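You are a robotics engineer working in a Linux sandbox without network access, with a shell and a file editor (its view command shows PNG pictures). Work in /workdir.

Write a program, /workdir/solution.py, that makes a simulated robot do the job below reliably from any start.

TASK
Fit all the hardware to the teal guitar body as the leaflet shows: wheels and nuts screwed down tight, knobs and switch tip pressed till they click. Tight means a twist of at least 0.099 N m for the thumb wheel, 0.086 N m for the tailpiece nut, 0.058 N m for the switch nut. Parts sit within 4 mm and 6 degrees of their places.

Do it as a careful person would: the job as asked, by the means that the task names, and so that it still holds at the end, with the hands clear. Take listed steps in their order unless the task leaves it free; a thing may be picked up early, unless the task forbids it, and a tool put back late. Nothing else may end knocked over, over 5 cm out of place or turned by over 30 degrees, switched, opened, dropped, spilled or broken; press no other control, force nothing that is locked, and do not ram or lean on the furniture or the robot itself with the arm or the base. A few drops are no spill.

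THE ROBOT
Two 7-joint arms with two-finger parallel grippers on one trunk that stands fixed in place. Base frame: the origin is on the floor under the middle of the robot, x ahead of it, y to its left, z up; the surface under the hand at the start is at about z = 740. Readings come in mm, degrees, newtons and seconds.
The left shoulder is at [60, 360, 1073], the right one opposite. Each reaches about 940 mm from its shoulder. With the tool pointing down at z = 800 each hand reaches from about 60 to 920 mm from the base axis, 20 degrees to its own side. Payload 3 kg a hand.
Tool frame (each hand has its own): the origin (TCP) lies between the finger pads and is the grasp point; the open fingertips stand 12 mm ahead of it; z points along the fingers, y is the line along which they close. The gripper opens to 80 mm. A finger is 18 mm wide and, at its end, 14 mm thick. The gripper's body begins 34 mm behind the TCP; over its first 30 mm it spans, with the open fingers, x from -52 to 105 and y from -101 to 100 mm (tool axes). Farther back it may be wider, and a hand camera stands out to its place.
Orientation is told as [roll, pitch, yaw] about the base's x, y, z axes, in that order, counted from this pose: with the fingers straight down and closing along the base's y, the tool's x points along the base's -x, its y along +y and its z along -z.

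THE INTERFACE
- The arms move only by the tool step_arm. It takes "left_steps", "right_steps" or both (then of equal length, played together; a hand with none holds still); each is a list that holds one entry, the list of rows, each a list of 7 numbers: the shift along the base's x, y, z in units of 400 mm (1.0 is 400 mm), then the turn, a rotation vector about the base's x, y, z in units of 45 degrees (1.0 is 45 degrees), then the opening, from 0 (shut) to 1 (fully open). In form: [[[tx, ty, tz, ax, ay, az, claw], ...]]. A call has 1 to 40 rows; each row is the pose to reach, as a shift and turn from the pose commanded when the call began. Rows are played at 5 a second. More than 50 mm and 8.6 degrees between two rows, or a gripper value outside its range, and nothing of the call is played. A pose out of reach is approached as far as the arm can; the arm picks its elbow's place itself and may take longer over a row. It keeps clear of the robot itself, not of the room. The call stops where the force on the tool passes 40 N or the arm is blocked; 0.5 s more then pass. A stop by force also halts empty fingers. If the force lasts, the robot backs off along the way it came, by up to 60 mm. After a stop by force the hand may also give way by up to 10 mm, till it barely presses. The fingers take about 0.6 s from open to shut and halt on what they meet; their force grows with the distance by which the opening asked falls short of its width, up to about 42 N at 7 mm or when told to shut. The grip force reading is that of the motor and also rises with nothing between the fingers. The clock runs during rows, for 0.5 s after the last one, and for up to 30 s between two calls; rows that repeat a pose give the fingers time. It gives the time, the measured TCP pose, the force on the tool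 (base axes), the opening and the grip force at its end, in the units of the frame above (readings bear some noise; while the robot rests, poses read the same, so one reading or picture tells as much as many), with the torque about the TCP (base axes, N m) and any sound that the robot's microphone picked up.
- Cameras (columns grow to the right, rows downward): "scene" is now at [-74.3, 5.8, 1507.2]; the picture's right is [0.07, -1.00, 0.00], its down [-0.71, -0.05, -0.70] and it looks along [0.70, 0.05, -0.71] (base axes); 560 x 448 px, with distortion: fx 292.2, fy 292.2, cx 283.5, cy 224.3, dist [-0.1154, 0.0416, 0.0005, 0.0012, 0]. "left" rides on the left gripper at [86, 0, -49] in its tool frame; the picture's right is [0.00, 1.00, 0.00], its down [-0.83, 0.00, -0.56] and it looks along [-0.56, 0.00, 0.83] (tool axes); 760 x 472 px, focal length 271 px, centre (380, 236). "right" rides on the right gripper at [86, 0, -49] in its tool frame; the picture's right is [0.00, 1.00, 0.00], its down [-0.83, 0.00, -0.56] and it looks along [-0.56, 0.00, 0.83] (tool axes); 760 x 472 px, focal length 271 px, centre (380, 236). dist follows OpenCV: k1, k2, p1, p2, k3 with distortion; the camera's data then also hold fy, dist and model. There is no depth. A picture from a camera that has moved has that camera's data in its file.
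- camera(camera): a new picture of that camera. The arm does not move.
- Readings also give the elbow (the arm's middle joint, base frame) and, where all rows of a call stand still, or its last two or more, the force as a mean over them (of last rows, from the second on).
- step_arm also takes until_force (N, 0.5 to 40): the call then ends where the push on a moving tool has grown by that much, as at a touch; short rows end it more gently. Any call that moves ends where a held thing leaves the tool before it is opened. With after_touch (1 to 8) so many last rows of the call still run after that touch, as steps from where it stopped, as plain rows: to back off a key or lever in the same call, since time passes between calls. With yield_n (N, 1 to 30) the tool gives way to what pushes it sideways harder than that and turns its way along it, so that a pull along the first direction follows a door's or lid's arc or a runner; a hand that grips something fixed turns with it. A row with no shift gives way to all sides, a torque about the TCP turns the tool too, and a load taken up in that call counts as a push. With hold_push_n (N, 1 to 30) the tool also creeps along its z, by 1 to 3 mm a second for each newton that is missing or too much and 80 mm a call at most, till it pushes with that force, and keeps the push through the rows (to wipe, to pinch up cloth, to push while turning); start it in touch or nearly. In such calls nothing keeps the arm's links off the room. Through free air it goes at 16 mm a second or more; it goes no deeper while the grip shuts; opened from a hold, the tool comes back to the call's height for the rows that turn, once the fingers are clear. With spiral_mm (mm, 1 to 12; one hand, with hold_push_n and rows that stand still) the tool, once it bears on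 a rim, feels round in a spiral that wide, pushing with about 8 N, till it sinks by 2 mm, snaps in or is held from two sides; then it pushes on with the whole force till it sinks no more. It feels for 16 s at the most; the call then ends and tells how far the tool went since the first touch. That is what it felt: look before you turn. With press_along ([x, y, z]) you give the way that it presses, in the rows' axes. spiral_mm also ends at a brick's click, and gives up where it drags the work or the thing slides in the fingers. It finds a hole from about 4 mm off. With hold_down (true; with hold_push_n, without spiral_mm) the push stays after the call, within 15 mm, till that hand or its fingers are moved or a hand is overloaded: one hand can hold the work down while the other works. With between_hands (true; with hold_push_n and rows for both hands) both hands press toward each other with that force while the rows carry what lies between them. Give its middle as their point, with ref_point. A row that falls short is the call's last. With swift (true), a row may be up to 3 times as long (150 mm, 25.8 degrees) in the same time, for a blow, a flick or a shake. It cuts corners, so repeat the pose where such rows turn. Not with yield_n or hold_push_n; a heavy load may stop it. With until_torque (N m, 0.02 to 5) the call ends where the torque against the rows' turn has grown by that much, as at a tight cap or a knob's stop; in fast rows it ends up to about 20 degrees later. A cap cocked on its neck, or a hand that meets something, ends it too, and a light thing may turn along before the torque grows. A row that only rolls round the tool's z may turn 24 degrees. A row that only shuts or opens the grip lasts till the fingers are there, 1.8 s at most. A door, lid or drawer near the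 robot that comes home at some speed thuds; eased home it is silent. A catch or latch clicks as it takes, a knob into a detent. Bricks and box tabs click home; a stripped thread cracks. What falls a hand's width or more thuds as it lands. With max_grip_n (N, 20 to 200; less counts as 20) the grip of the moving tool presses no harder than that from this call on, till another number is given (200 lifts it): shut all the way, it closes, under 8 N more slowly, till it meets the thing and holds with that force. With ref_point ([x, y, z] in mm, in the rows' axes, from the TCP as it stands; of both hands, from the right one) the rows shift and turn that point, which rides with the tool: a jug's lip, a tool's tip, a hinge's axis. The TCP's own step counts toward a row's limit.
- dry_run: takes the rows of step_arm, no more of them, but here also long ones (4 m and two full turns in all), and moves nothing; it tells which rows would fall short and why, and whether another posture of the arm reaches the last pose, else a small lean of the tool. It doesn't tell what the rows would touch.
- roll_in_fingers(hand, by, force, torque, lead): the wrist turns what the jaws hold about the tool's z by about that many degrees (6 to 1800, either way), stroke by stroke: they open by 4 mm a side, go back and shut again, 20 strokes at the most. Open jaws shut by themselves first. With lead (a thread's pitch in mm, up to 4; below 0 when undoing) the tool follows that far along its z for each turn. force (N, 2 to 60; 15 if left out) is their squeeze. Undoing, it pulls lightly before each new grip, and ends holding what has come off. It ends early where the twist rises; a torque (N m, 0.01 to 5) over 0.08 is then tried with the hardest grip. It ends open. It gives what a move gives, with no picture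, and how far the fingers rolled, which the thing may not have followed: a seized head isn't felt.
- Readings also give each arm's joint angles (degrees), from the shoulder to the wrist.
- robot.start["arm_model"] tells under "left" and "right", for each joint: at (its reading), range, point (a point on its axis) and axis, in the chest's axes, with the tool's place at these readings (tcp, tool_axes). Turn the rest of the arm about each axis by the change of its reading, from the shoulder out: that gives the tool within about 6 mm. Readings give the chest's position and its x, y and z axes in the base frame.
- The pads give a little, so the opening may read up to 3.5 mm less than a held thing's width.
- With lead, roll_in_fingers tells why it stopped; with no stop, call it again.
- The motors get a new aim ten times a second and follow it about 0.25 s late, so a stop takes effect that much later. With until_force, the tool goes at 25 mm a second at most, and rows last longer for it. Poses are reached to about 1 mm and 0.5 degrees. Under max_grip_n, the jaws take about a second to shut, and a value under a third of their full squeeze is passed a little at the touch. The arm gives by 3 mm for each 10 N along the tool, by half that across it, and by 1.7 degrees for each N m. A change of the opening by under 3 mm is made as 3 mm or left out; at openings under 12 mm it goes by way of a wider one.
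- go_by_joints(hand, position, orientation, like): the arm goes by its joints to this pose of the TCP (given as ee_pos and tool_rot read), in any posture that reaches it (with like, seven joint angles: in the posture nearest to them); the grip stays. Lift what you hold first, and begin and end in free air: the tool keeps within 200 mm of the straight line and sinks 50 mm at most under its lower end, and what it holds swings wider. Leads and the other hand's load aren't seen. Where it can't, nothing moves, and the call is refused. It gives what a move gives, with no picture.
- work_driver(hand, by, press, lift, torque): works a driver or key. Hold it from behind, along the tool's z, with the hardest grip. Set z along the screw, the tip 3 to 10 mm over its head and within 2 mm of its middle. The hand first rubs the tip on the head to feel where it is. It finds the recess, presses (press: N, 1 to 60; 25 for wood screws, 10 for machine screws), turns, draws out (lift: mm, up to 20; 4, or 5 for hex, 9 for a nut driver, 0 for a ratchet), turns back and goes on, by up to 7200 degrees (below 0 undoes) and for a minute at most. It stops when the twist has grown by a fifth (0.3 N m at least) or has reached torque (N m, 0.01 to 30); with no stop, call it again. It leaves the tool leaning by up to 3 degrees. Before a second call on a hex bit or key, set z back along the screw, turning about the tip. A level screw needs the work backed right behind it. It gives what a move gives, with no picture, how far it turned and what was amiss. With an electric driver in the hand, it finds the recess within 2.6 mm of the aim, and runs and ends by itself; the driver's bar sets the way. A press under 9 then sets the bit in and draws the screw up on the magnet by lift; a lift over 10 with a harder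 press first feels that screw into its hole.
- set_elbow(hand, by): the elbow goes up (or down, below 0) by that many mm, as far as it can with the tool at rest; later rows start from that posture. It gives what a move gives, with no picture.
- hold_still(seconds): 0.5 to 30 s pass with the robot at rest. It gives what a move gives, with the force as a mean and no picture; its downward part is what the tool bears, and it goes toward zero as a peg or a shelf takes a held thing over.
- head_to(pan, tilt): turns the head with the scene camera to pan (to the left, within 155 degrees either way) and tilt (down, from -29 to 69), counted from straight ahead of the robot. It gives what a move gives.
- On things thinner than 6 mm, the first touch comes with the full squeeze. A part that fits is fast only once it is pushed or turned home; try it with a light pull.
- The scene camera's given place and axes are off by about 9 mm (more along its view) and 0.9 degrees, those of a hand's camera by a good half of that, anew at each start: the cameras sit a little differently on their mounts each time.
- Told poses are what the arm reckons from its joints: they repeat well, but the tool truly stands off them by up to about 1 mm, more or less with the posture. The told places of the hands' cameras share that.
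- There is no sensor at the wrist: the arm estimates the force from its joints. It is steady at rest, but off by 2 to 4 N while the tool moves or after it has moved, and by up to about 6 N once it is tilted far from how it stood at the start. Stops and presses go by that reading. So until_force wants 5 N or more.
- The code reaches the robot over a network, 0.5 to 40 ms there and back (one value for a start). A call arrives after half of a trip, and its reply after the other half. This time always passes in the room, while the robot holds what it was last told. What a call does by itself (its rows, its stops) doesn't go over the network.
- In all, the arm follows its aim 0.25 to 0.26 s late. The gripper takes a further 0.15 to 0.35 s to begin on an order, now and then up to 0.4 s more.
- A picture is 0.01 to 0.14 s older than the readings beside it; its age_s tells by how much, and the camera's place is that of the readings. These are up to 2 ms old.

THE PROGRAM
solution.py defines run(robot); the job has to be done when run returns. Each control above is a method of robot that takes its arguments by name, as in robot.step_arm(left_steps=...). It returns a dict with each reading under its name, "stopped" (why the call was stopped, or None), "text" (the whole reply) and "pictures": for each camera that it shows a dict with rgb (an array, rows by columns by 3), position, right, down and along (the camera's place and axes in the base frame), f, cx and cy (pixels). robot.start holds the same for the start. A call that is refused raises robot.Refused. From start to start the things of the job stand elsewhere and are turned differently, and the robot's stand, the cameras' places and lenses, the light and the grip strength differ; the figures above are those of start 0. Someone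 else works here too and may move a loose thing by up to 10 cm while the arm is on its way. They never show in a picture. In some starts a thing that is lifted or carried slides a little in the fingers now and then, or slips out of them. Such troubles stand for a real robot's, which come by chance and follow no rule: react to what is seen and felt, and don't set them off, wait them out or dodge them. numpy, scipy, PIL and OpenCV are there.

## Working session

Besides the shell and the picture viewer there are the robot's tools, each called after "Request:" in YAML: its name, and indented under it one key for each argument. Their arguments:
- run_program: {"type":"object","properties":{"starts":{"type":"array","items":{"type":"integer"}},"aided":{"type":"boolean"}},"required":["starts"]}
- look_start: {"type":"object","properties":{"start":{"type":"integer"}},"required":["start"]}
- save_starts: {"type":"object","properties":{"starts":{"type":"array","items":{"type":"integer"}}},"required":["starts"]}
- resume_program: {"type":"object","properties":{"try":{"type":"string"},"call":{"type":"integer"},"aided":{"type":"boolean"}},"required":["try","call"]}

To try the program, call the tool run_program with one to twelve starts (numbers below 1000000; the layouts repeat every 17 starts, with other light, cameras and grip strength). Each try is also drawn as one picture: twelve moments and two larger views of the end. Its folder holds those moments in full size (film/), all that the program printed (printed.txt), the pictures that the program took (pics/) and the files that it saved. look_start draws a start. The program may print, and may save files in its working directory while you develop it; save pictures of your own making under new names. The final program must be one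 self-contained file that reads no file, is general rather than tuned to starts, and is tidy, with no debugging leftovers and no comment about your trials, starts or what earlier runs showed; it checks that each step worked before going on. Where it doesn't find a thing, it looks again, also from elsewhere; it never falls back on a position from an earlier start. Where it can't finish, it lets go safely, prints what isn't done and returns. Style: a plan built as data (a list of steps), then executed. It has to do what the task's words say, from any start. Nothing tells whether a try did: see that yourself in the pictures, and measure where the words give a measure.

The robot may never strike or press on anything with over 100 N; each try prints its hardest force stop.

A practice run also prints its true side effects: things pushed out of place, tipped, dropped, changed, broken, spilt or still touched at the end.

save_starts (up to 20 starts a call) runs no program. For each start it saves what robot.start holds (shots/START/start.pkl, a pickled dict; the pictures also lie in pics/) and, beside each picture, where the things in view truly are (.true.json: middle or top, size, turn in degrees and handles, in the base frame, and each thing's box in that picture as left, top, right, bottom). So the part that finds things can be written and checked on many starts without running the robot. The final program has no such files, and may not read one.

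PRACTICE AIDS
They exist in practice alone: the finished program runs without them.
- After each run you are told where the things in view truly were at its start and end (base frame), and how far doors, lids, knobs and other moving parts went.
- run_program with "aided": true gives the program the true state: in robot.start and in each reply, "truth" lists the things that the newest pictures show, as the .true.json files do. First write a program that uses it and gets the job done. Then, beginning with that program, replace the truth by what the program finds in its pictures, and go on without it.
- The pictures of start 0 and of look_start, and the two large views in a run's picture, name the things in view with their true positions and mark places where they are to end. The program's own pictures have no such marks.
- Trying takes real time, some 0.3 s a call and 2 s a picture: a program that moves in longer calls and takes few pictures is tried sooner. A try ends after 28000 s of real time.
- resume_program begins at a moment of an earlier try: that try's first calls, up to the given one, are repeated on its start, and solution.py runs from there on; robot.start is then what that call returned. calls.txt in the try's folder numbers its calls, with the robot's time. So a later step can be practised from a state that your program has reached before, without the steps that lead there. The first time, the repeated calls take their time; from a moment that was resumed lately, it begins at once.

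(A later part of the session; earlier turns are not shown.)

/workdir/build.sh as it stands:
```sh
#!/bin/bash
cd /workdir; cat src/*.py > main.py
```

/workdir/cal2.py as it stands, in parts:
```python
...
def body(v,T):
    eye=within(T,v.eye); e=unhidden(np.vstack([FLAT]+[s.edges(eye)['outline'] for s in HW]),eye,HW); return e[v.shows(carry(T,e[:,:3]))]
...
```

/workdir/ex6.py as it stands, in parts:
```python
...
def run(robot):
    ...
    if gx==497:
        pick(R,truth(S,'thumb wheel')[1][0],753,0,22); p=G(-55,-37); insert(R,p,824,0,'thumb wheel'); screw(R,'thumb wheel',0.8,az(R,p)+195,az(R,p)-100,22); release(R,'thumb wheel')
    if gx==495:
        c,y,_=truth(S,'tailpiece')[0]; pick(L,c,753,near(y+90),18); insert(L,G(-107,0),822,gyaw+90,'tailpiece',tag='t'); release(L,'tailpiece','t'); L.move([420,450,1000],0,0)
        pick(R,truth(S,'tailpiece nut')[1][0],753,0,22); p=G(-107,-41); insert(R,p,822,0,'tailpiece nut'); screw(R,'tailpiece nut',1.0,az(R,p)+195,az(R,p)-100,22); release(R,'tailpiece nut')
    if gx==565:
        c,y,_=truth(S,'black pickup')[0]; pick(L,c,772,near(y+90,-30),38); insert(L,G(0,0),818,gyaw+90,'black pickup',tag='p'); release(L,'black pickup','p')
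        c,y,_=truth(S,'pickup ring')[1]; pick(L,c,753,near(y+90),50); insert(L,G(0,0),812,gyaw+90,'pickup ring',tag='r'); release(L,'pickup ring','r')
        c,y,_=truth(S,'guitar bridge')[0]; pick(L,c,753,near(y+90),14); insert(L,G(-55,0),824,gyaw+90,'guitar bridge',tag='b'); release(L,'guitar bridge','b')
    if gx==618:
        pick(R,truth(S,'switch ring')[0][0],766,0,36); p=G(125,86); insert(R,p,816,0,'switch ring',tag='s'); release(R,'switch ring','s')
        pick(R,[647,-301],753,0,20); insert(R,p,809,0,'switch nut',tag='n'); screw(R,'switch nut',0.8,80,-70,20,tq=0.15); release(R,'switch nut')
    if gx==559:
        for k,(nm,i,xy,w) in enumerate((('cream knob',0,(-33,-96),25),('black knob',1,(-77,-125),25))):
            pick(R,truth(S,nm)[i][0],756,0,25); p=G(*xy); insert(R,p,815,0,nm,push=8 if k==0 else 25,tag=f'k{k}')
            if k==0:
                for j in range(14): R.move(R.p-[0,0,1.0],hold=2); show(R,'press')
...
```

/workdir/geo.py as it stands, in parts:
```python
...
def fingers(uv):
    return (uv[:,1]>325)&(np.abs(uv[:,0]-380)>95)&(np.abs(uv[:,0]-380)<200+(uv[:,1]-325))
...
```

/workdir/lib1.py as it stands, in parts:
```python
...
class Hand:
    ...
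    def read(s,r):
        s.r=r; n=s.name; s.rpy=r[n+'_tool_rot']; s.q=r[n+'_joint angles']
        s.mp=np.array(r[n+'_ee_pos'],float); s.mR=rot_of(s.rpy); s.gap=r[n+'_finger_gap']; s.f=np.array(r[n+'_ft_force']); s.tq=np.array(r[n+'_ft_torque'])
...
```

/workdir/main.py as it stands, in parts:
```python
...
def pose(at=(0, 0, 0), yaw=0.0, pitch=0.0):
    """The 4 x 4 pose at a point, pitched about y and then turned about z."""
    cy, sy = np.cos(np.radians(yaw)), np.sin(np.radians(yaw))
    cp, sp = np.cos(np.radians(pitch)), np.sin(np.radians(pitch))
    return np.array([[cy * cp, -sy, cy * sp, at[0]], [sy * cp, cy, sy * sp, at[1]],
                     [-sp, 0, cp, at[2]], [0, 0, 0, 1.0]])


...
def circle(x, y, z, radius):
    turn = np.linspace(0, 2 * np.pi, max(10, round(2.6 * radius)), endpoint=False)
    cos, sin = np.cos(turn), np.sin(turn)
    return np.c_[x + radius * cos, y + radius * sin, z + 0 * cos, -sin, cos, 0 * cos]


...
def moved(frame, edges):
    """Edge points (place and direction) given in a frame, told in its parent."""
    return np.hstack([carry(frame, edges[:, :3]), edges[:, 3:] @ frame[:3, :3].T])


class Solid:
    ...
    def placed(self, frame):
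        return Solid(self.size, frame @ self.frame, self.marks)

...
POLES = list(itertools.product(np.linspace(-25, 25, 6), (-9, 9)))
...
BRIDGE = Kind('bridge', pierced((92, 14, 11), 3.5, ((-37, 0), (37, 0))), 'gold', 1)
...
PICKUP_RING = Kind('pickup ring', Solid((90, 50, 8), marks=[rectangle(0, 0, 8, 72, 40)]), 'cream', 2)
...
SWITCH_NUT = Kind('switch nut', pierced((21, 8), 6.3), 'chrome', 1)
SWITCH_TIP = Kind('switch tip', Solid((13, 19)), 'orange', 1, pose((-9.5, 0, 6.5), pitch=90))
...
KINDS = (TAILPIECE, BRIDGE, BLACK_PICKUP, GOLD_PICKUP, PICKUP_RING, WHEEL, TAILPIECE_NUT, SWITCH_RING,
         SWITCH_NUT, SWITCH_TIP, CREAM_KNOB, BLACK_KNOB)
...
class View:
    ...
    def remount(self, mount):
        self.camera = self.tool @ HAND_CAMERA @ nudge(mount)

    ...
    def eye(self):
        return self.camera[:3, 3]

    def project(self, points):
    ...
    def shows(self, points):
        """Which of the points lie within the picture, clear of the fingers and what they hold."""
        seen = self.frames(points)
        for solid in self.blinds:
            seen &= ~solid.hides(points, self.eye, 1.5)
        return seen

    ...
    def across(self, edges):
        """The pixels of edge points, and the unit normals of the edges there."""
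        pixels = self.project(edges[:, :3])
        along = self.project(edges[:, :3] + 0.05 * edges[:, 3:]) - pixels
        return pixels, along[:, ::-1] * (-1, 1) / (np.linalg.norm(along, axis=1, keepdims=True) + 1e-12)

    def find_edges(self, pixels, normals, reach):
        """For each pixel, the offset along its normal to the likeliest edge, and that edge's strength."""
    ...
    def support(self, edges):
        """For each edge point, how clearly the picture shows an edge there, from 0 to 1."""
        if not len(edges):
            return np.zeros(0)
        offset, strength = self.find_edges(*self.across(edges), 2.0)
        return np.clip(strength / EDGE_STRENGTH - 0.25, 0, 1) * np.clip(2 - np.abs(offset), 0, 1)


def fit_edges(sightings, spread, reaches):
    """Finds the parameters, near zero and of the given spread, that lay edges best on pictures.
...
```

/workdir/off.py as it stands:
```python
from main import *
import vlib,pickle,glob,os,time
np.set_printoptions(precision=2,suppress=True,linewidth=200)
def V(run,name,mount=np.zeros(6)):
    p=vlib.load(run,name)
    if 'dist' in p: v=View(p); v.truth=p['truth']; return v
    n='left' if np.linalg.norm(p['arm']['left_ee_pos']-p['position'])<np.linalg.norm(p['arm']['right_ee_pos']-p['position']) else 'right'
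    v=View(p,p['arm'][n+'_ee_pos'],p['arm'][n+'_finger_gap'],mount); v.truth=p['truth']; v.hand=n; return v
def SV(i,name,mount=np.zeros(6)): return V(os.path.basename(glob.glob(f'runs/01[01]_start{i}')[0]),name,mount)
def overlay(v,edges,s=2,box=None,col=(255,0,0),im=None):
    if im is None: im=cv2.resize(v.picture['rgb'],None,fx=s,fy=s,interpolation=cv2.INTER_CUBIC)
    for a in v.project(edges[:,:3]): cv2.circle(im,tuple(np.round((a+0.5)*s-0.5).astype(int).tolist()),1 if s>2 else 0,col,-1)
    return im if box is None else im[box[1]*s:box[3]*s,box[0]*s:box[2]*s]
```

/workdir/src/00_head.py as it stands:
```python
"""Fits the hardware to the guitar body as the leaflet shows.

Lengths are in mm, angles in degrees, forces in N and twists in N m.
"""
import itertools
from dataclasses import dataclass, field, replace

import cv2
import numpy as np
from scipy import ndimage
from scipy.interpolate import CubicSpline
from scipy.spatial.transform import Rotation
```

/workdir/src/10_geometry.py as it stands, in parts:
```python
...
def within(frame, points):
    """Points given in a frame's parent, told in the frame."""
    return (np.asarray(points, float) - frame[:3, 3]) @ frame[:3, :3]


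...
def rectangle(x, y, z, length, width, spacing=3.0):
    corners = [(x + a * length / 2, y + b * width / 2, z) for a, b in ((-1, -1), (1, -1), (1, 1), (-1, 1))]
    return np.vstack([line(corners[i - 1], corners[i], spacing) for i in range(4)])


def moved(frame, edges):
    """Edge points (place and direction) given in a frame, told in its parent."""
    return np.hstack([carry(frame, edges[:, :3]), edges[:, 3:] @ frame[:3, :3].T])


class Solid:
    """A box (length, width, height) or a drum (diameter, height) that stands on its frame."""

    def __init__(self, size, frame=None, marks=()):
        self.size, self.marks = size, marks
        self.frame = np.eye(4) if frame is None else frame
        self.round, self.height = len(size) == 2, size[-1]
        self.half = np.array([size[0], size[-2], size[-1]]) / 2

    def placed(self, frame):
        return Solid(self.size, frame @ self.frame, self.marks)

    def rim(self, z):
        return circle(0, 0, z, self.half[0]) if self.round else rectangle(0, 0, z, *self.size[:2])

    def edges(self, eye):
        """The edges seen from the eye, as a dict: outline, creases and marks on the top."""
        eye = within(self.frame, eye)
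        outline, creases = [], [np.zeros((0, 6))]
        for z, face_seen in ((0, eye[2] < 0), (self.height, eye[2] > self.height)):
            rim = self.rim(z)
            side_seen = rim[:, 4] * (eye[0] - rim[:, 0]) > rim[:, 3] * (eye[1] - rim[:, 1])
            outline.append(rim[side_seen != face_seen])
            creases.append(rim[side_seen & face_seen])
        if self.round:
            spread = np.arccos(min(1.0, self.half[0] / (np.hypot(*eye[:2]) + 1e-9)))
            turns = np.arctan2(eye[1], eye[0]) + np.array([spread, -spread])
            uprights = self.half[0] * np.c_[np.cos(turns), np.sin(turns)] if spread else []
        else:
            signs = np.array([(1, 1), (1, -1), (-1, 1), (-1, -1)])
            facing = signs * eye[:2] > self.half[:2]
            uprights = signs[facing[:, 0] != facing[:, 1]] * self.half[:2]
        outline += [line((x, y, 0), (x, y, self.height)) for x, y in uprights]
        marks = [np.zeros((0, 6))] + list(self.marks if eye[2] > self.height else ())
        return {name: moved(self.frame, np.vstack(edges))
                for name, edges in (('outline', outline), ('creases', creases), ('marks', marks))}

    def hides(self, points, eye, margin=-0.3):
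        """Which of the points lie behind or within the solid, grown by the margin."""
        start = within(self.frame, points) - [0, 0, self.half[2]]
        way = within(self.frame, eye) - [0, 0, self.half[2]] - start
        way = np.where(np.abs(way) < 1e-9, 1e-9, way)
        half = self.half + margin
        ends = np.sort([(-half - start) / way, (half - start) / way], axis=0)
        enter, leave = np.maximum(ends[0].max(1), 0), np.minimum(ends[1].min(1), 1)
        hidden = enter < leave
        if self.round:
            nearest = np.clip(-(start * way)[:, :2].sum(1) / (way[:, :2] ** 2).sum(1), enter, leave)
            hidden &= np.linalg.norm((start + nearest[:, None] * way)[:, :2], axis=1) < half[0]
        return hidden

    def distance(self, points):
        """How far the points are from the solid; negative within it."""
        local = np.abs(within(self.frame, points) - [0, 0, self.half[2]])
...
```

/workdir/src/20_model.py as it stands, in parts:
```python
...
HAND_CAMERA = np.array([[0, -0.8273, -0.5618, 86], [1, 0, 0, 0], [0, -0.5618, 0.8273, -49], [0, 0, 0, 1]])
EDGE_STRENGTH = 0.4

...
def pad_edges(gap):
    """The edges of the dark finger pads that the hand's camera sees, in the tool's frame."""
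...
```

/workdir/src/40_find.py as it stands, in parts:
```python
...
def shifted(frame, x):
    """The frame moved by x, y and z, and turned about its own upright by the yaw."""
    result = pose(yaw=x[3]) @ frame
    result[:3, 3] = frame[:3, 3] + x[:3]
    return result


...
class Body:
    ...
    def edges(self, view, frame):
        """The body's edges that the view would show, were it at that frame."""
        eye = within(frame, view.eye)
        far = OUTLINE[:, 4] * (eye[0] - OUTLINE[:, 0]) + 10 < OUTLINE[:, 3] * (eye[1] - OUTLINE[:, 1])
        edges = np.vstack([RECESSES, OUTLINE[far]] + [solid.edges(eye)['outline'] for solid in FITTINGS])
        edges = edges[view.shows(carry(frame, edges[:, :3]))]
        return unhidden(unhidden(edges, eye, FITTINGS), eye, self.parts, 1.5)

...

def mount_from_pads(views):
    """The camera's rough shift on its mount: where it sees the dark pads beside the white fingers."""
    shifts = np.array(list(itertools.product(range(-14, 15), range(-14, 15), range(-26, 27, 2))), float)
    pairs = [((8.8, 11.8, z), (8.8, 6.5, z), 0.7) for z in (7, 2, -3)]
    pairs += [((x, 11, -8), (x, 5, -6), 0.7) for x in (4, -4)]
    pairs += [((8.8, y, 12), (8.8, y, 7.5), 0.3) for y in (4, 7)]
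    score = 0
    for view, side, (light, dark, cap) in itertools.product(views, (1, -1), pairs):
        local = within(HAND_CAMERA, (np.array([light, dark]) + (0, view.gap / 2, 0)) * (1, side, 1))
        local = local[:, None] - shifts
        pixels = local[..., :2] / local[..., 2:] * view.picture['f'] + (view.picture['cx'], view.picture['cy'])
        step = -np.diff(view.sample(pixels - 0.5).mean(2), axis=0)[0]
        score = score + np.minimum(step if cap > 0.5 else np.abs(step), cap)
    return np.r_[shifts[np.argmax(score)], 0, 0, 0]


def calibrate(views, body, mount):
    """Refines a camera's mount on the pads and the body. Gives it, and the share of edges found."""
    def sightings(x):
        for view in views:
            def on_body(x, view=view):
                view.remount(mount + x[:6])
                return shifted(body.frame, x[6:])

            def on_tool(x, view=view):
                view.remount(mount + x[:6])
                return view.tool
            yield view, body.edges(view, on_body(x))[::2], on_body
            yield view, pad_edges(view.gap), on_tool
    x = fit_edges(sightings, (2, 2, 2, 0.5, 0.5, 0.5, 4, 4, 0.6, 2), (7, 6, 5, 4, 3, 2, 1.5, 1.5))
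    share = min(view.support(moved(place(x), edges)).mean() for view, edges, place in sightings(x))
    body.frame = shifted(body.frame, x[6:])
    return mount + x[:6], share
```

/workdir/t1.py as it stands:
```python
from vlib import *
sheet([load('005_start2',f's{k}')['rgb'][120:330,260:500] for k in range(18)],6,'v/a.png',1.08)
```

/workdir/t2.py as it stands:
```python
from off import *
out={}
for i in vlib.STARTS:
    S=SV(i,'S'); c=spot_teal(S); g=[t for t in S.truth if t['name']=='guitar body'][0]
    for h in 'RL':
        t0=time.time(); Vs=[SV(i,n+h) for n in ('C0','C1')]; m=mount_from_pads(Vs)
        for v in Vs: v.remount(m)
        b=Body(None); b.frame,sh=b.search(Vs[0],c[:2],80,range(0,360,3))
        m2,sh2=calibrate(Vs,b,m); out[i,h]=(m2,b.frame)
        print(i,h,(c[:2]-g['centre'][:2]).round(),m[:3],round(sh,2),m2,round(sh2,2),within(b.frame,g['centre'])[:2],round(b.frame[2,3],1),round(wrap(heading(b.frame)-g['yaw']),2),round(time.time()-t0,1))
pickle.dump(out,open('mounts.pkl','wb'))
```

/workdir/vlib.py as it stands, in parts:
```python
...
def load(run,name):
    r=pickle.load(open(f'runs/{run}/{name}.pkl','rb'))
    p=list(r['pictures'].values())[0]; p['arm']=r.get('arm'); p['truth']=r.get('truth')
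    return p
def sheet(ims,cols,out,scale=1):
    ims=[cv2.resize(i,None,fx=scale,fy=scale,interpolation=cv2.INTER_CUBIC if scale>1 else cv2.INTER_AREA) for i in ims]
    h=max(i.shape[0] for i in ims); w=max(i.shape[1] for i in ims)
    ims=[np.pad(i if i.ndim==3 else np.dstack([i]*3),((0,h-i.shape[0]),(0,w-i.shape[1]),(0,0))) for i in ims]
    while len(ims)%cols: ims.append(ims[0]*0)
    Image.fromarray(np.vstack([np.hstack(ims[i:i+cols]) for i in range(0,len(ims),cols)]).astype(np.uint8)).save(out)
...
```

```bash
cd /workdir; python - <<'E'
s=open('src/40_find.py').read()
s=s.replace("""    return np.r_[shifts[np.argmax(score)], 0, 0, 0]
""","""    mount = np.r_[shifts[np.argmax(score)], 0, 0, 0]
    return mount + fit_edges(lambda x: pad_sightings(views, mount), MOUNT_SPREAD, (5, 4, 3, 2, 2))
""")
s=s.replace('''def mount_from_pads(views):
    """The camera's rough shift on its mount: where it sees the dark pads beside the white fingers."""''','''def pad_sightings(views, mount):
    for view in views:
        def on_tool(x, view=view):
            view.remount(mount + x[:6])
            return view.tool
        yield view, pad_edges(view.gap), on_tool


def mount_from_pads(views):
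    """How a camera sits on its mount, from where it sees the dark pads beside the white fingers."""''')
a=s.index('def calibrate'); 
s=s[:a]+'''def calibrate(views, body, mount):
    """Refines a camera's mount on the pads and the body. Gives it, and the share of edges found."""
    def sightings(x):
        yield from pad_sightings(views, mount)
        for view in views:
            def on_body(x, view=view):
                view.remount(mount + x[:6])
                return shifted(body.frame, x[6:])
            yield view, body.edges(view, on_body(x))[::2], on_body
    x = fit_edges(sightings, MOUNT_SPREAD + (4, 4, 0.6, 2), (12, 10, 8, 6, 5, 4, 3, 2, 1.5, 1.5))
    share = min(view.support(moved(place(x), edges)).mean() for view, edges, place in sightings(x))
    body.frame = shifted(body.frame, x[6:])
    return mount + x[:6], share


'''
open('src/40_find.py','w').write(s)
s=open('src/20_model.py').read()
s=s.replace("EDGE_STRENGTH = 0.4","MOUNT_SPREAD = (3, 3, 3, 0.5, 0.5, 0.5)\nEDGE_STRENGTH = 0.4")
open('src/20_model.py','w').write(s)
E
./build.sh; python t2.py | awk '{print}' | cut -c1-200 | sed 's/\[[^]]*\]//' | awk 'NR%1==0' | cut -c1-140
```

```text
0 R  [0.01 1.44 1.49] 0.93 [-0.2   1.63  1.38  0.8  -0.02 -0.04] 0.91 [ 4.02 -0.15] 782.9 -0.5 1.1
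0 L  [ 1.19 -3.21  2.03] 0.9 [ 1.59 -3.22  1.88 -0.24  0.01  0.47] 0.91 [ 4.39 -1.37] 781.7 -0.48 1.1
1 R  [-2.8  -5.39 -6.58] 0.92 [-2.94 -5.22 -6.71  0.1   0.4   0.23] 0.91 [ 3.98 -0.35] 781.8 -0.33 1.0
1 L  [ 3.03 -2.03  3.91] 0.93 [ 3.02 -2.14  3.85  0.03 -0.04 -0.38] 0.93 [ 4.15 -0.47] 782.4 -0.31 0.8
2 R  [ 0.73 -3.21 -0.65] 0.92 [ 0.69 -3.62 -0.33 -0.87 -0.01  0.06] 0.92 [ 4.76 -0.95] 782.3 -0.01 0.8
2 L  [0.92 2.28 0.92] 0.76 [-0.12  1.62  5.59 -0.57 -0.1   0.04] 0.94 [ 4.42 -0.54] 782.4 0.03 0.8
3 R  [ 3.1  -0.05  1.84] 0.91 [ 3.27  0.07  2.53 -0.1   0.11  0.33] 0.93 [ 4.73 -0.08] 781.9 0.25 0.7
3 L  [ -0.87   0.32 -12.64] 0.93 [ -0.73   0.06 -12.56  -0.14  -0.26   0.67] 0.93 [4.48 0.09] 782.0 0.22 1.0
4 R  [ 1.02 -2.14 -2.54] 0.9 [ 0.7  -2.25 -2.4  -0.55 -0.24  0.29] 0.88 [ 4.17 -1.83] 782.1 0.29 1.1
4 L  [-1.44  0.18 -3.73] 0.91 [-1.6   0.4  -3.89  0.06 -0.38  0.3 ] 0.89 [ 4.82 -1.31] 782.1 0.46 1.0
5 R  [ 5.31  1.65 18.05] 0.82 [ 5.33  1.76 17.92  0.07 -0.38  0.12] 0.94 [ 4.57 -0.74] 782.1 -0.45 1.1
5 L  [2.05 4.26 3.48] 0.71 [ 1.88  3.95  3.62 -0.23  0.33 -0.11] 0.89 [ 4.83 -1.19] 782.3 -0.23 1.1
6 R  [-1.43 -4.49 -8.56] 0.85 [-1.88 -4.28 -8.65  0.53 -0.13 -0.47] 0.88 [ 4.37 -1.36] 782.8 -0.2 1.1
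6 L  [-0.68 -3.45 11.8 ] 0.68 [-0.74 -3.54 11.87 -0.33  0.28  0.28] 0.89 [ 4.   -0.95] 782.5 -0.08 1.1
7 R  [-0.24  0.44 -0.93] 0.91 [-0.34  0.76 -1.03  0.14 -0.12 -0.2 ] 0.9 [ 5.35 -2.05] 782.4 -0.02 1.1
7 L  [-6.08  0.06 16.08] 0.95 [-6.15  0.   16.12 -0.11  0.03  0.01] 0.93 [ 5.12 -1.12] 782.3 -0.05 1.1
8 R  [ 3.01  0.81 -6.42] 0.9 [ 3.22  0.31 -6.17 -0.44 -0.86 -0.39] 0.92 [ 3.94 -1.33] 782.3 -0.51 0.8
8 L  [-0.84  0.95 -1.43] 0.88 [-1.12  0.81 -1.38  0.01  0.15 -0.35] 0.89 [ 4.58 -0.94] 782.3 -0.25 1.0
9 R  [ 0.13  0.72 -1.57] 0.68 [ 0.05  0.25 -1.3  -0.46 -0.09  0.16] 0.91 [ 5.33 -1.06] 782.5 -0.43 1.1
9 L  [ 2.   -0.23  1.07] 0.72 [ 1.95 -0.38  1.09  0.01 -0.01  0.1 ] 0.93 [ 4.97 -0.59] 782.4 -0.19 1.1
10 R  [-1.07  0.81  1.93] 0.94 [-1.13  0.9   1.84 -0.08  0.02 -0.14] 0.91 [ 4.91 -1.05] 782.0 -0.0 1.1
10 L  [1.26 2.69 8.18] 0.92 [ 1.11  2.59  8.18 -0.03 -0.08 -0.21] 0.89 [ 4.61 -0.74] 782.1 0.11 1.1
11 R  [ -8.59  -2.59 -10.44] 0.94 [ -8.49  -2.84 -10.36  -0.92   0.06  -0.06] 0.94 [ 4.89 -1.2 ] 782.2 -0.19 1.1
11 L  [ 3.21  5.55 -2.96] 0.94 [ 3.21  5.29 -2.85 -0.41 -0.14 -0.04] 0.93 [ 4.28 -0.5 ] 781.7 -0.06 1.1
12 R  [ 4.56 -2.84 -2.44] 0.93 [ 5.04 -2.46 -1.11 -0.04  0.36  0.49] 0.93 [ 4.92 -0.83] 782.2 -0.0 1.1
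12 L  [ 3.77 -1.71  6.79] 0.69 [ 2.75 -1.9   7.4   0.02  0.03 -0.7 ] 0.93 [ 5.27 -0.86] 782.4 0.03 1.1
13 R  [-5.98 -1.05 -8.52] 0.71 [-6.1  -1.03 -8.53 -0.08  0.38 -0.07] 0.93 [ 4.88 -1.2 ] 782.2 -0.49 1.1
13 L  [  0.91   2.51 -11.68] 0.72 [  1.07   2.53 -11.6    0.05  -0.01  -0.32] 0.92 [ 3.81 -1.21] 782.5 -0.45 1.1
15 R  [  1.1    0.62 -11.49] 0.91 [  1.27  -0.04 -11.27  -0.36  -0.11   0.12] 0.91 [ 5.04 -1.14] 782.1 0.1 1.1
15 L  [-1.27  0.55 -2.64] 0.9 [-1.36  0.97 -2.83  0.18 -0.03  0.3 ] 0.91 [ 4.92 -1.2 ] 782.3 0.23 1.2
16 R  [-2.4  -0.2   1.42] 0.91 [-2.24 -0.25  1.46 -0.2  -0.46 -0.26] 0.94 [ 5.01 -1.23] 782.3 0.1 1.0
16 L  [ 1.82 -3.36  1.03] 0.92 [ 1.84 -3.17  0.81  0.58 -0.06 -0.03] 0.92 [ 5.11 -1.02] 782.2 0.38 1.0
```

```bash
cd /workdir; cat > t3.py <<'E'
from off import *
M=pickle.load(open('mounts.pkl','rb'))
Vs=[]
for n in [f's{k}' for k in range(18)]+[f'b{k}' for k in range(18)]:
    v=V('005_start2',n); v.remount(M[2,v.hand[0].upper()][0]); v.name=n; Vs.append(v)
NAMES={'guitar bridge':BRIDGE,**{k.name:k for k in KINDS}}
T={}
for v in Vs:
    for t in v.truth:
        if t['name'] in NAMES: T[t['name'],tuple(t['centre'])]=t
ims=[]
def hitz(v,u,vv,z):
    d=v.camera[:3,:3]@[(u-379.5)/270.6,(vv-235.5)/270.6,1]; return v.eye+d*(z-v.eye[2])/d[2]
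items=[(NAMES[t['name']],t['centre'][:2],t['yaw']+90) for t in T.values()]
items+=[(SWITCH_NUT,hitz(Vs[13],260+117/1.08,120+108/1.08,748)[:2],0),(SWITCH_TIP,hitz(Vs[16],260+129/1.08,120+143/1.08,746.5)[:2],None)]
seen=set()
for kind,c,yaw in items:
    if kind in seen: continue
    seen.add(kind)
    if yaw is None:
        a=hitz(Vs[16],260+104/1.08,120+141/1.08,746.5); b=hitz(Vs[16],260+154/1.08,120+146/1.08,746.5); yaw=np.degrees(np.arctan2(*(b-a)[1::-1]))
    F=pose((*c,740),yaw)
    near=sorted([v for v in Vs if v.shows(F[None,:3,3]).all()],key=lambda v:np.linalg.norm(v.eye-F[:3,3]))[:4]
    def sight(x):
        for v in near:
            s=kind.solid.placed(shifted(F,x)@kind.rest); e=np.vstack(list(s.edges(v.eye).values())); e=e[v.shows(e[:,:3])]
            yield v,moved(np.linalg.inv(shifted(F,x)),e),lambda x:shifted(F,x)
    x=fit_edges(sight,(3,3,0.4,5 if kind.turns else .01),(5,4,3,2,2)); F=shifted(F,x); print(kind.name,F[:3,3],x)
    v=near[0] if kind.solid.round else near[1]
    for v in near[:2] if kind in(SWITCH_TIP,SWITCH_NUT,BRIDGE,PICKUP_RING) else [near[0]]:
        s=kind.solid.placed(F@kind.rest); e=np.vstack(list(s.edges(v.eye).values())); p=v.project(e[:,:3]); c=(p.min(0)+p.max(0))/2; w=int(np.ptp(p,axis=0).max()/2+8)
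        k=380/(2*w); A=np.array([[k,0,190-k*c[0]],[0,k,150-k*c[1]]]); im=cv2.warpAffine(v.picture['rgb'],A,(380,300),flags=cv2.INTER_CUBIC); im=(255*(im/255.)**0.6).astype(np.uint8)
        for a in p: cv2.circle(im,tuple(np.round(A@[*a,1]).astype(int).tolist()),1,(255,0,0),-1)
        ims.append(im)
vlib.sheet(ims,4,'v/a.png')
E
python t3.py
```

```text
gold pickup [410.09 267.52 738.77] [ 0.09 -0.48 -1.23  0.1 ]
pickup ring [497.11 422.03 739.74] [ 0.11  0.03 -0.26  0.31]
black pickup [352.12 410.47 740.38] [ 0.12  0.47  0.38 -0.46]
bridge [738.54 208.3  738.62] [-0.46  0.3  -1.38  0.39]
tailpiece [589.38 279.79 739.51] [ 0.38 -0.21 -0.49  0.11]
switch ring [ 383.04 -281.65  740.29] [0.04 0.35 0.29 0.  ]
thumb wheel [278.98 -94.76 739.79] [-0.02  0.24 -0.21  0.  ]
tailpiece nut [ 518.9  -340.29  739.71] [-0.1  -0.29 -0.29  0.  ]
cream knob [ 446.82 -461.88  740.33] [-0.18  0.12  0.33  0.  ]
black knob [ 470.24 -336.84  740.48] [0.24 0.16 0.48 0.  ]
switch nut [ 657.94 -413.48  740.25] [ 1.22 -0.03  0.25  0.  ]
switch tip [ 299.33 -328.51  739.39] [ 0.41  0.19 -0.61 -1.85]
```

View /workdir/v/a.png

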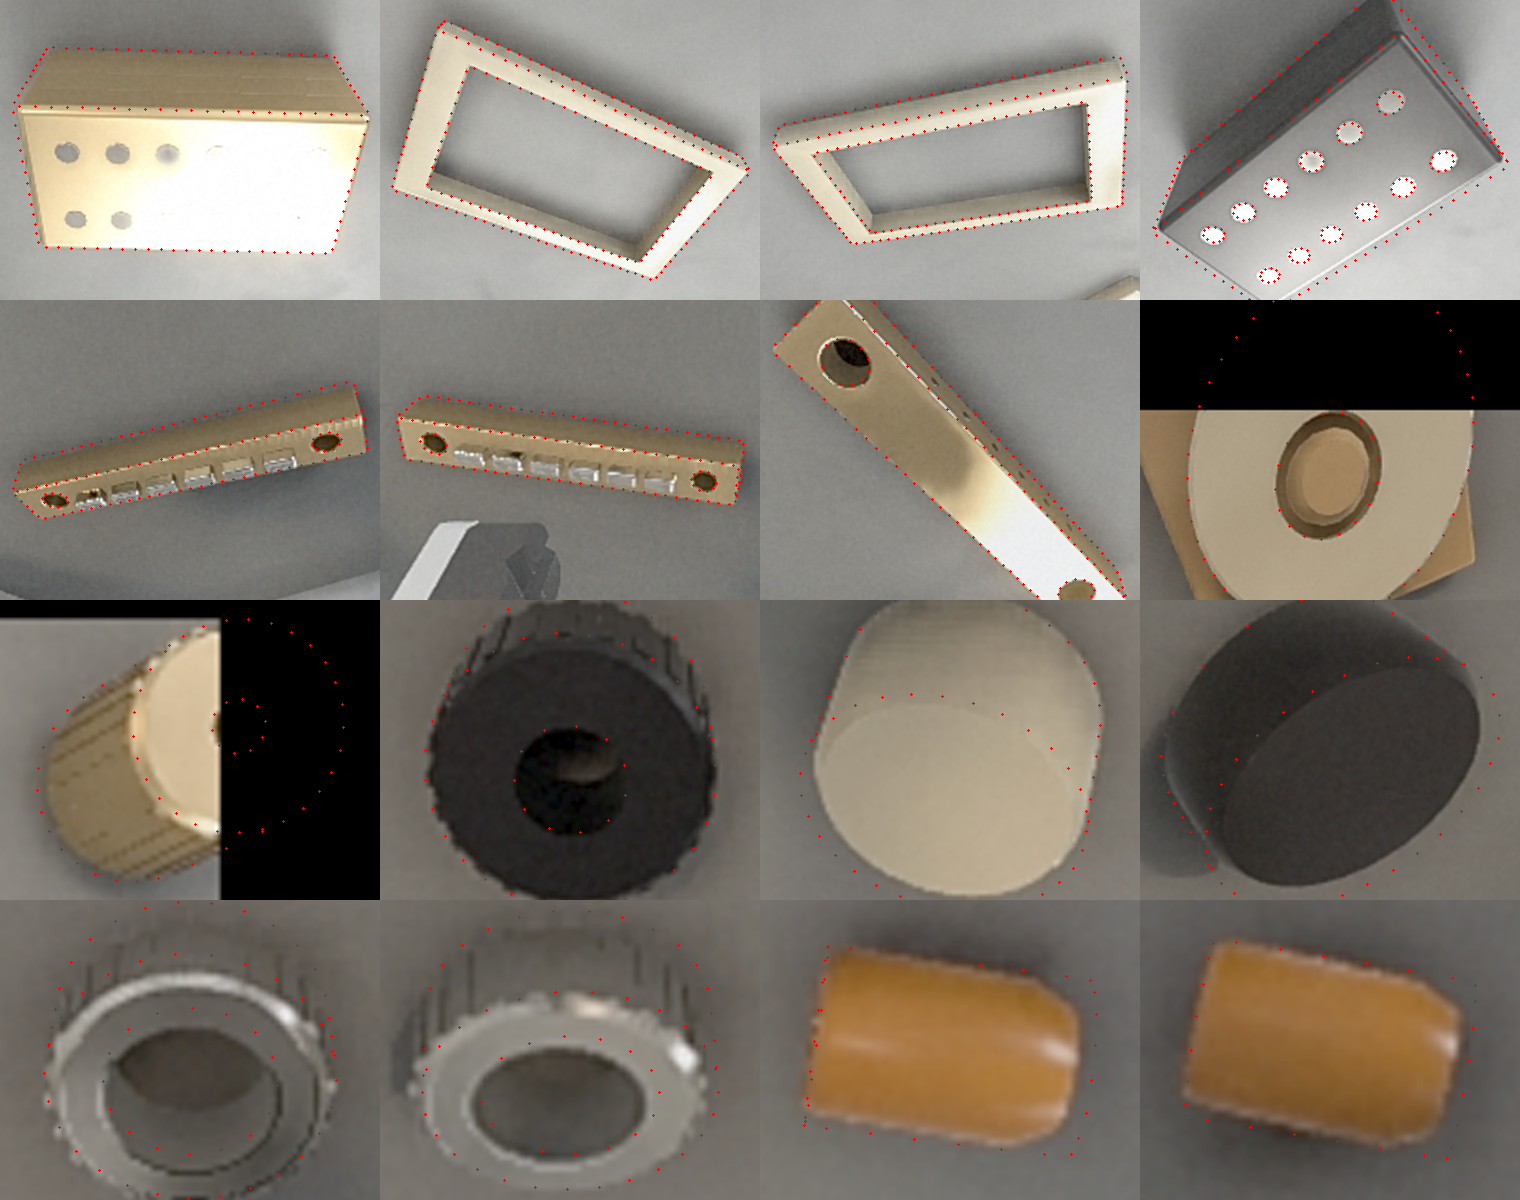

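```bash
cd /workdir; python - <<'E'
s=open('src/10_geometry.py').read()
a=s.index('class Solid'); b=s.index('    def hides')
s=s[:a]+'''class Solid:
    """A box (length, width, height) or a drum (diameter, height) that stands on its frame.

    From the height `shoulder` up it narrows, by `inset` all round. Marks are edges on its two ends.
    """

    def __init__(self, size, frame=None, shoulder=0.0, inset=0.0, marks=(), marks_below=()):
        self.size, self.shoulder, self.inset = size, shoulder, inset
        self.marks, self.marks_below = marks, marks_below
        self.frame = np.eye(4) if frame is None else frame
        self.round, self.height = len(size) == 2, size[-1]
        self.half = np.array([size[0], size[-2], size[-1]]) / 2

    def placed(self, frame):
        result = copy.copy(self)
        result.frame = frame @ self.frame
        return result

    def rim(self, z, inset=0.0):
        x, y = self.half[:2] - inset
        return circle(0, 0, z, x) if self.round else rectangle(0, 0, z, 2 * x, 2 * y)

    def corners(self):
        turn = np.linspace(0, 2 * np.pi, 32, endpoint=False)
        unit = np.c_[np.cos(turn), np.sin(turn)] if self.round else np.array([(1, 1), (1, -1), (-1, 1), (-1, -1)])
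        return np.vstack([np.c_[unit * (self.half[:2] - inset), np.full(len(unit), z)]
                          for z, inset in ((0, 0), (self.shoulder, 0), (self.height, self.inset))])

    def edges(self, eye):
        """The edges seen from the eye: the outline, the creases within it and the marks."""
        eye = within(self.frame, eye)
        sight = (0, 0, self.half[2]) - eye
        sight /= np.linalg.norm(sight)
        corners = self.corners()
        flat = (corners - eye) / ((corners - eye) @ sight)[:, None] @ np.linalg.svd(sight[None])[2][1:].T
        hull = corners[cv2.convexHull(flat.astype(np.float32), returnPoints=False)[:, 0]]
        creases, marks = np.zeros((2, 0, 6))
        for z, inset, seen, extra in ((0, 0, eye[2] < 0, self.marks_below),
                                      (self.height, self.inset, eye[2] > self.height, self.marks)):
            if seen:
                rim = self.rim(z, inset)
                creases = rim[rim[:, 4] * (eye[0] - rim[:, 0]) > rim[:, 3] * (eye[1] - rim[:, 1])]
                marks = np.vstack([marks, *extra])
        return [moved(self.frame, edges) for edges in (loop(hull), creases, marks)]

'''+s[b:]
s=s.replace('''def moved(frame''','''def loop(corners, spacing=2.5):
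    """Points evenly spread round a closed polygon, and its direction at each."""
    sides = np.roll(corners, -1, axis=0) - corners
    lengths = np.linalg.norm(sides, axis=1)
    starts = np.cumsum(lengths) - lengths
    stations = np.arange(spacing / 2, lengths.sum(), spacing)
    side = np.searchsorted(starts, stations, side='right') - 1
    ways = sides[side] / lengths[side, None]
    return np.hstack([corners[side] + ways * (stations - starts[side])[:, None], ways])


def moved(frame''')
open('src/10_geometry.py','w').write(s)
s=open('src/00_head.py').read().replace('import itertools','import copy\nimport itertools'); open('src/00_head.py','w').write(s)
s=open('src/40_find.py').read().replace("solid.edges(eye)['outline']","solid.edges(eye)[0]"); open('src/40_find.py','w').write(s)
E
./build.sh
cat > t3.py <<'E'
from off import *
from scipy.optimize import minimize
M=pickle.load(open('mounts.pkl','rb'))
Vs=[]
for n in [f's{k}' for k in range(18)]+[f'b{k}' for k in range(18)]:
    v=V('005_start2',n); v.remount(M[2,v.hand[0].upper()][0]); v.name=n; Vs.append(v)
def hole(h,r,pl=((0,0),)): return [circle(x,y,h,r) for x,y in pl]
C=[('pickup',lambda d:Solid((d[0],d[1],d[2]),shoulder=d[2]-d[3],inset=d[3],marks=hole(d[2],2.4,POLES)),[70,38,30,1.],(352.1,410.5),'black pickup',pose()),
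('gpickup',lambda d:Solid((d[0],d[1],d[2]),shoulder=d[2]-d[3],inset=d[3]),[70,38,30,1.],(410.1,267.5),'gold pickup',pose()),
('ring',lambda d:Solid((d[0],d[1],d[2]),marks=[rectangle(0,0,d[2],d[3],d[4])]),[90,50,8.,72,40],(497.1,422),'pickup ring',pose()),
('bridge',lambda d:Solid((d[0],d[1],d[2]),marks=hole(d[2],d[3],((37,0),(-37,0)))),[92,14,10,3.5],(738.5,208.3),'guitar bridge',pose()),
('tail',lambda d:Solid((d[0],d[1],d[2]),marks=hole(d[2],d[3],((41,0),(-41,0)))),[104,18,12,4.7],(589.4,279.8),'tailpiece',pose()),
('wheel',lambda d:Solid((d[0],d[1]),marks=hole(d[1],d[2])),[21.5,8,2.8],(279,-94.8),0,pose()),
('nut',lambda d:Solid((d[0],d[1]),marks=hole(d[1],d[2])),[21.5,11,4.2],(518.9,-340.3),0,pose()),
('cknob',lambda d:Solid((d[0],d[1]),shoulder=d[2],inset=d[3]),[25,16,6,1.3],(446.8,-461.9),0,pose()),
('bknob',lambda d:Solid((d[0],d[1]),shoulder=d[2],inset=d[3]),[25,16,6,1.3],(470.2,-336.8),0,pose()),
('snut',lambda d:Solid((d[0],d[1]),marks=hole(d[1],d[2])),[20,8,6.],(658,-413.5),0,pose()),
('sring',lambda d:Solid((d[0],2),marks=hole(2,d[1])),[36,6.6],(383,-281.6),0,pose((0,0,18))),
('tip',lambda d:Solid((d[0],d[1]),shoulder=d[1]-d[2],inset=d[3],marks_below=hole(0,d[4])),[12.5,18,3,2,2.],(299.3,-328.5),1,pose((-9,0,6.3),pitch=90))]
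ims=[]
for name,mk,d,c,tn,rest in C:
    yaw=0
    if tn==1:
        def hitz(v,u,vv,z):
            d=v.camera[:3,:3]@[(u-379.5)/270.6,(vv-235.5)/270.6,1]; return v.eye+d*(z-v.eye[2])/d[2]
        a=hitz(Vs[16],260+104/1.08,120+141/1.08,746.5); b=hitz(Vs[16],260+154/1.08,120+146/1.08,746.5); yaw=np.degrees(np.arctan2(*(b-a)[1::-1]))
    elif tn: yaw=[t['yaw'] for v in Vs for t in v.truth if t['name']==tn and np.hypot(*(np.array(t['centre'][:2])-c))<5][0]+90
    F=pose((*c,740.2),yaw); d=np.array(d,float)
    near=sorted([v for v in Vs if v.shows(F[None,:3,3]).all() and np.abs(v.project(F[:3,3])-(380,236)).max()<170],key=lambda v:np.linalg.norm(v.eye-F[:3,3]))[:5]
    def E(F,d,v):
        e=np.vstack(mk(d).placed(F@rest).edges(v.eye)); return e[v.shows(e[:,:3])]
    for reach in (3,2,2):
        obs=[]
        for v in near:
            p,n=v.across(E(F,d,v)); o,s=v.find_edges(p,n,reach); obs.append((v,(p+n*o[:,None])[s>0.3]))
        def cost(x):
            G=shifted(F,[x[0],x[1],0,x[2]]); t=0
            for v,q in obs:
                p,n=v.across(E(G,d+x[3:],v)); k=((q[:,None]-p)**2).sum(2).argmin(1); t+=np.log1p((((q-p[k])*n[k]).sum(1)/0.5)**2).sum()
            return t+(x**2).sum()
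        x=minimize(cost,np.zeros(3+len(d)),method='BFGS',options=dict(eps=0.05,maxiter=12)).x; F=shifted(F,[x[0],x[1],0,x[2]]); d=d+x[3:]
    print(name,F[:2,3],d,np.mean([v.support(E(F,d,v)).mean() for v in near]).round(2),flush=True)
E
python t3.py
```

```text
pickup [351.81 410.41] [69.07 36.98 30.44  1.17] 0.93
gpickup [409.81 267.89] [69.1  37.02 29.73  0.65] 0.93
ring [497.04 422.01] [89.18 49.18  7.99 71.7  39.94] 0.97
bridge [738.61 208.28] [91.59 14.19  9.24  3.17] 0.96
tail [589.31 279.83] [103.58  17.75  11.71   4.76] 0.98
wheel [279.  -94.8] [21.5  8.   2.8] nan
nut [ 518.89 -340.36] [21.6  10.49  4.27] 0.93
cknob [ 446.7  -461.89] [24.89 15.84  7.35  1.2 ] 0.87
bknob [ 469.91 -337.15] [24.02 15.76  6.55  0.95] 0.89
snut [ 659.12 -413.6 ] [19.96  8.08  6.16] 0.86
sring [ 383.16 -281.69] [36.05  6.54] 0.95
tip [ 298.93 -329.07] [12.01 18.22  3.59  1.99  2.12] 0.88
numpy/_core/fromnumeric.py:3860: RuntimeWarning: Mean of empty slice.
  return _methods._mean(a, axis=axis, dtype=dtype,
numpy/_core/_methods.py:144: RuntimeWarning: invalid value encountered in scalar divide
  ret = ret.dtype.type(ret / rcount)
```

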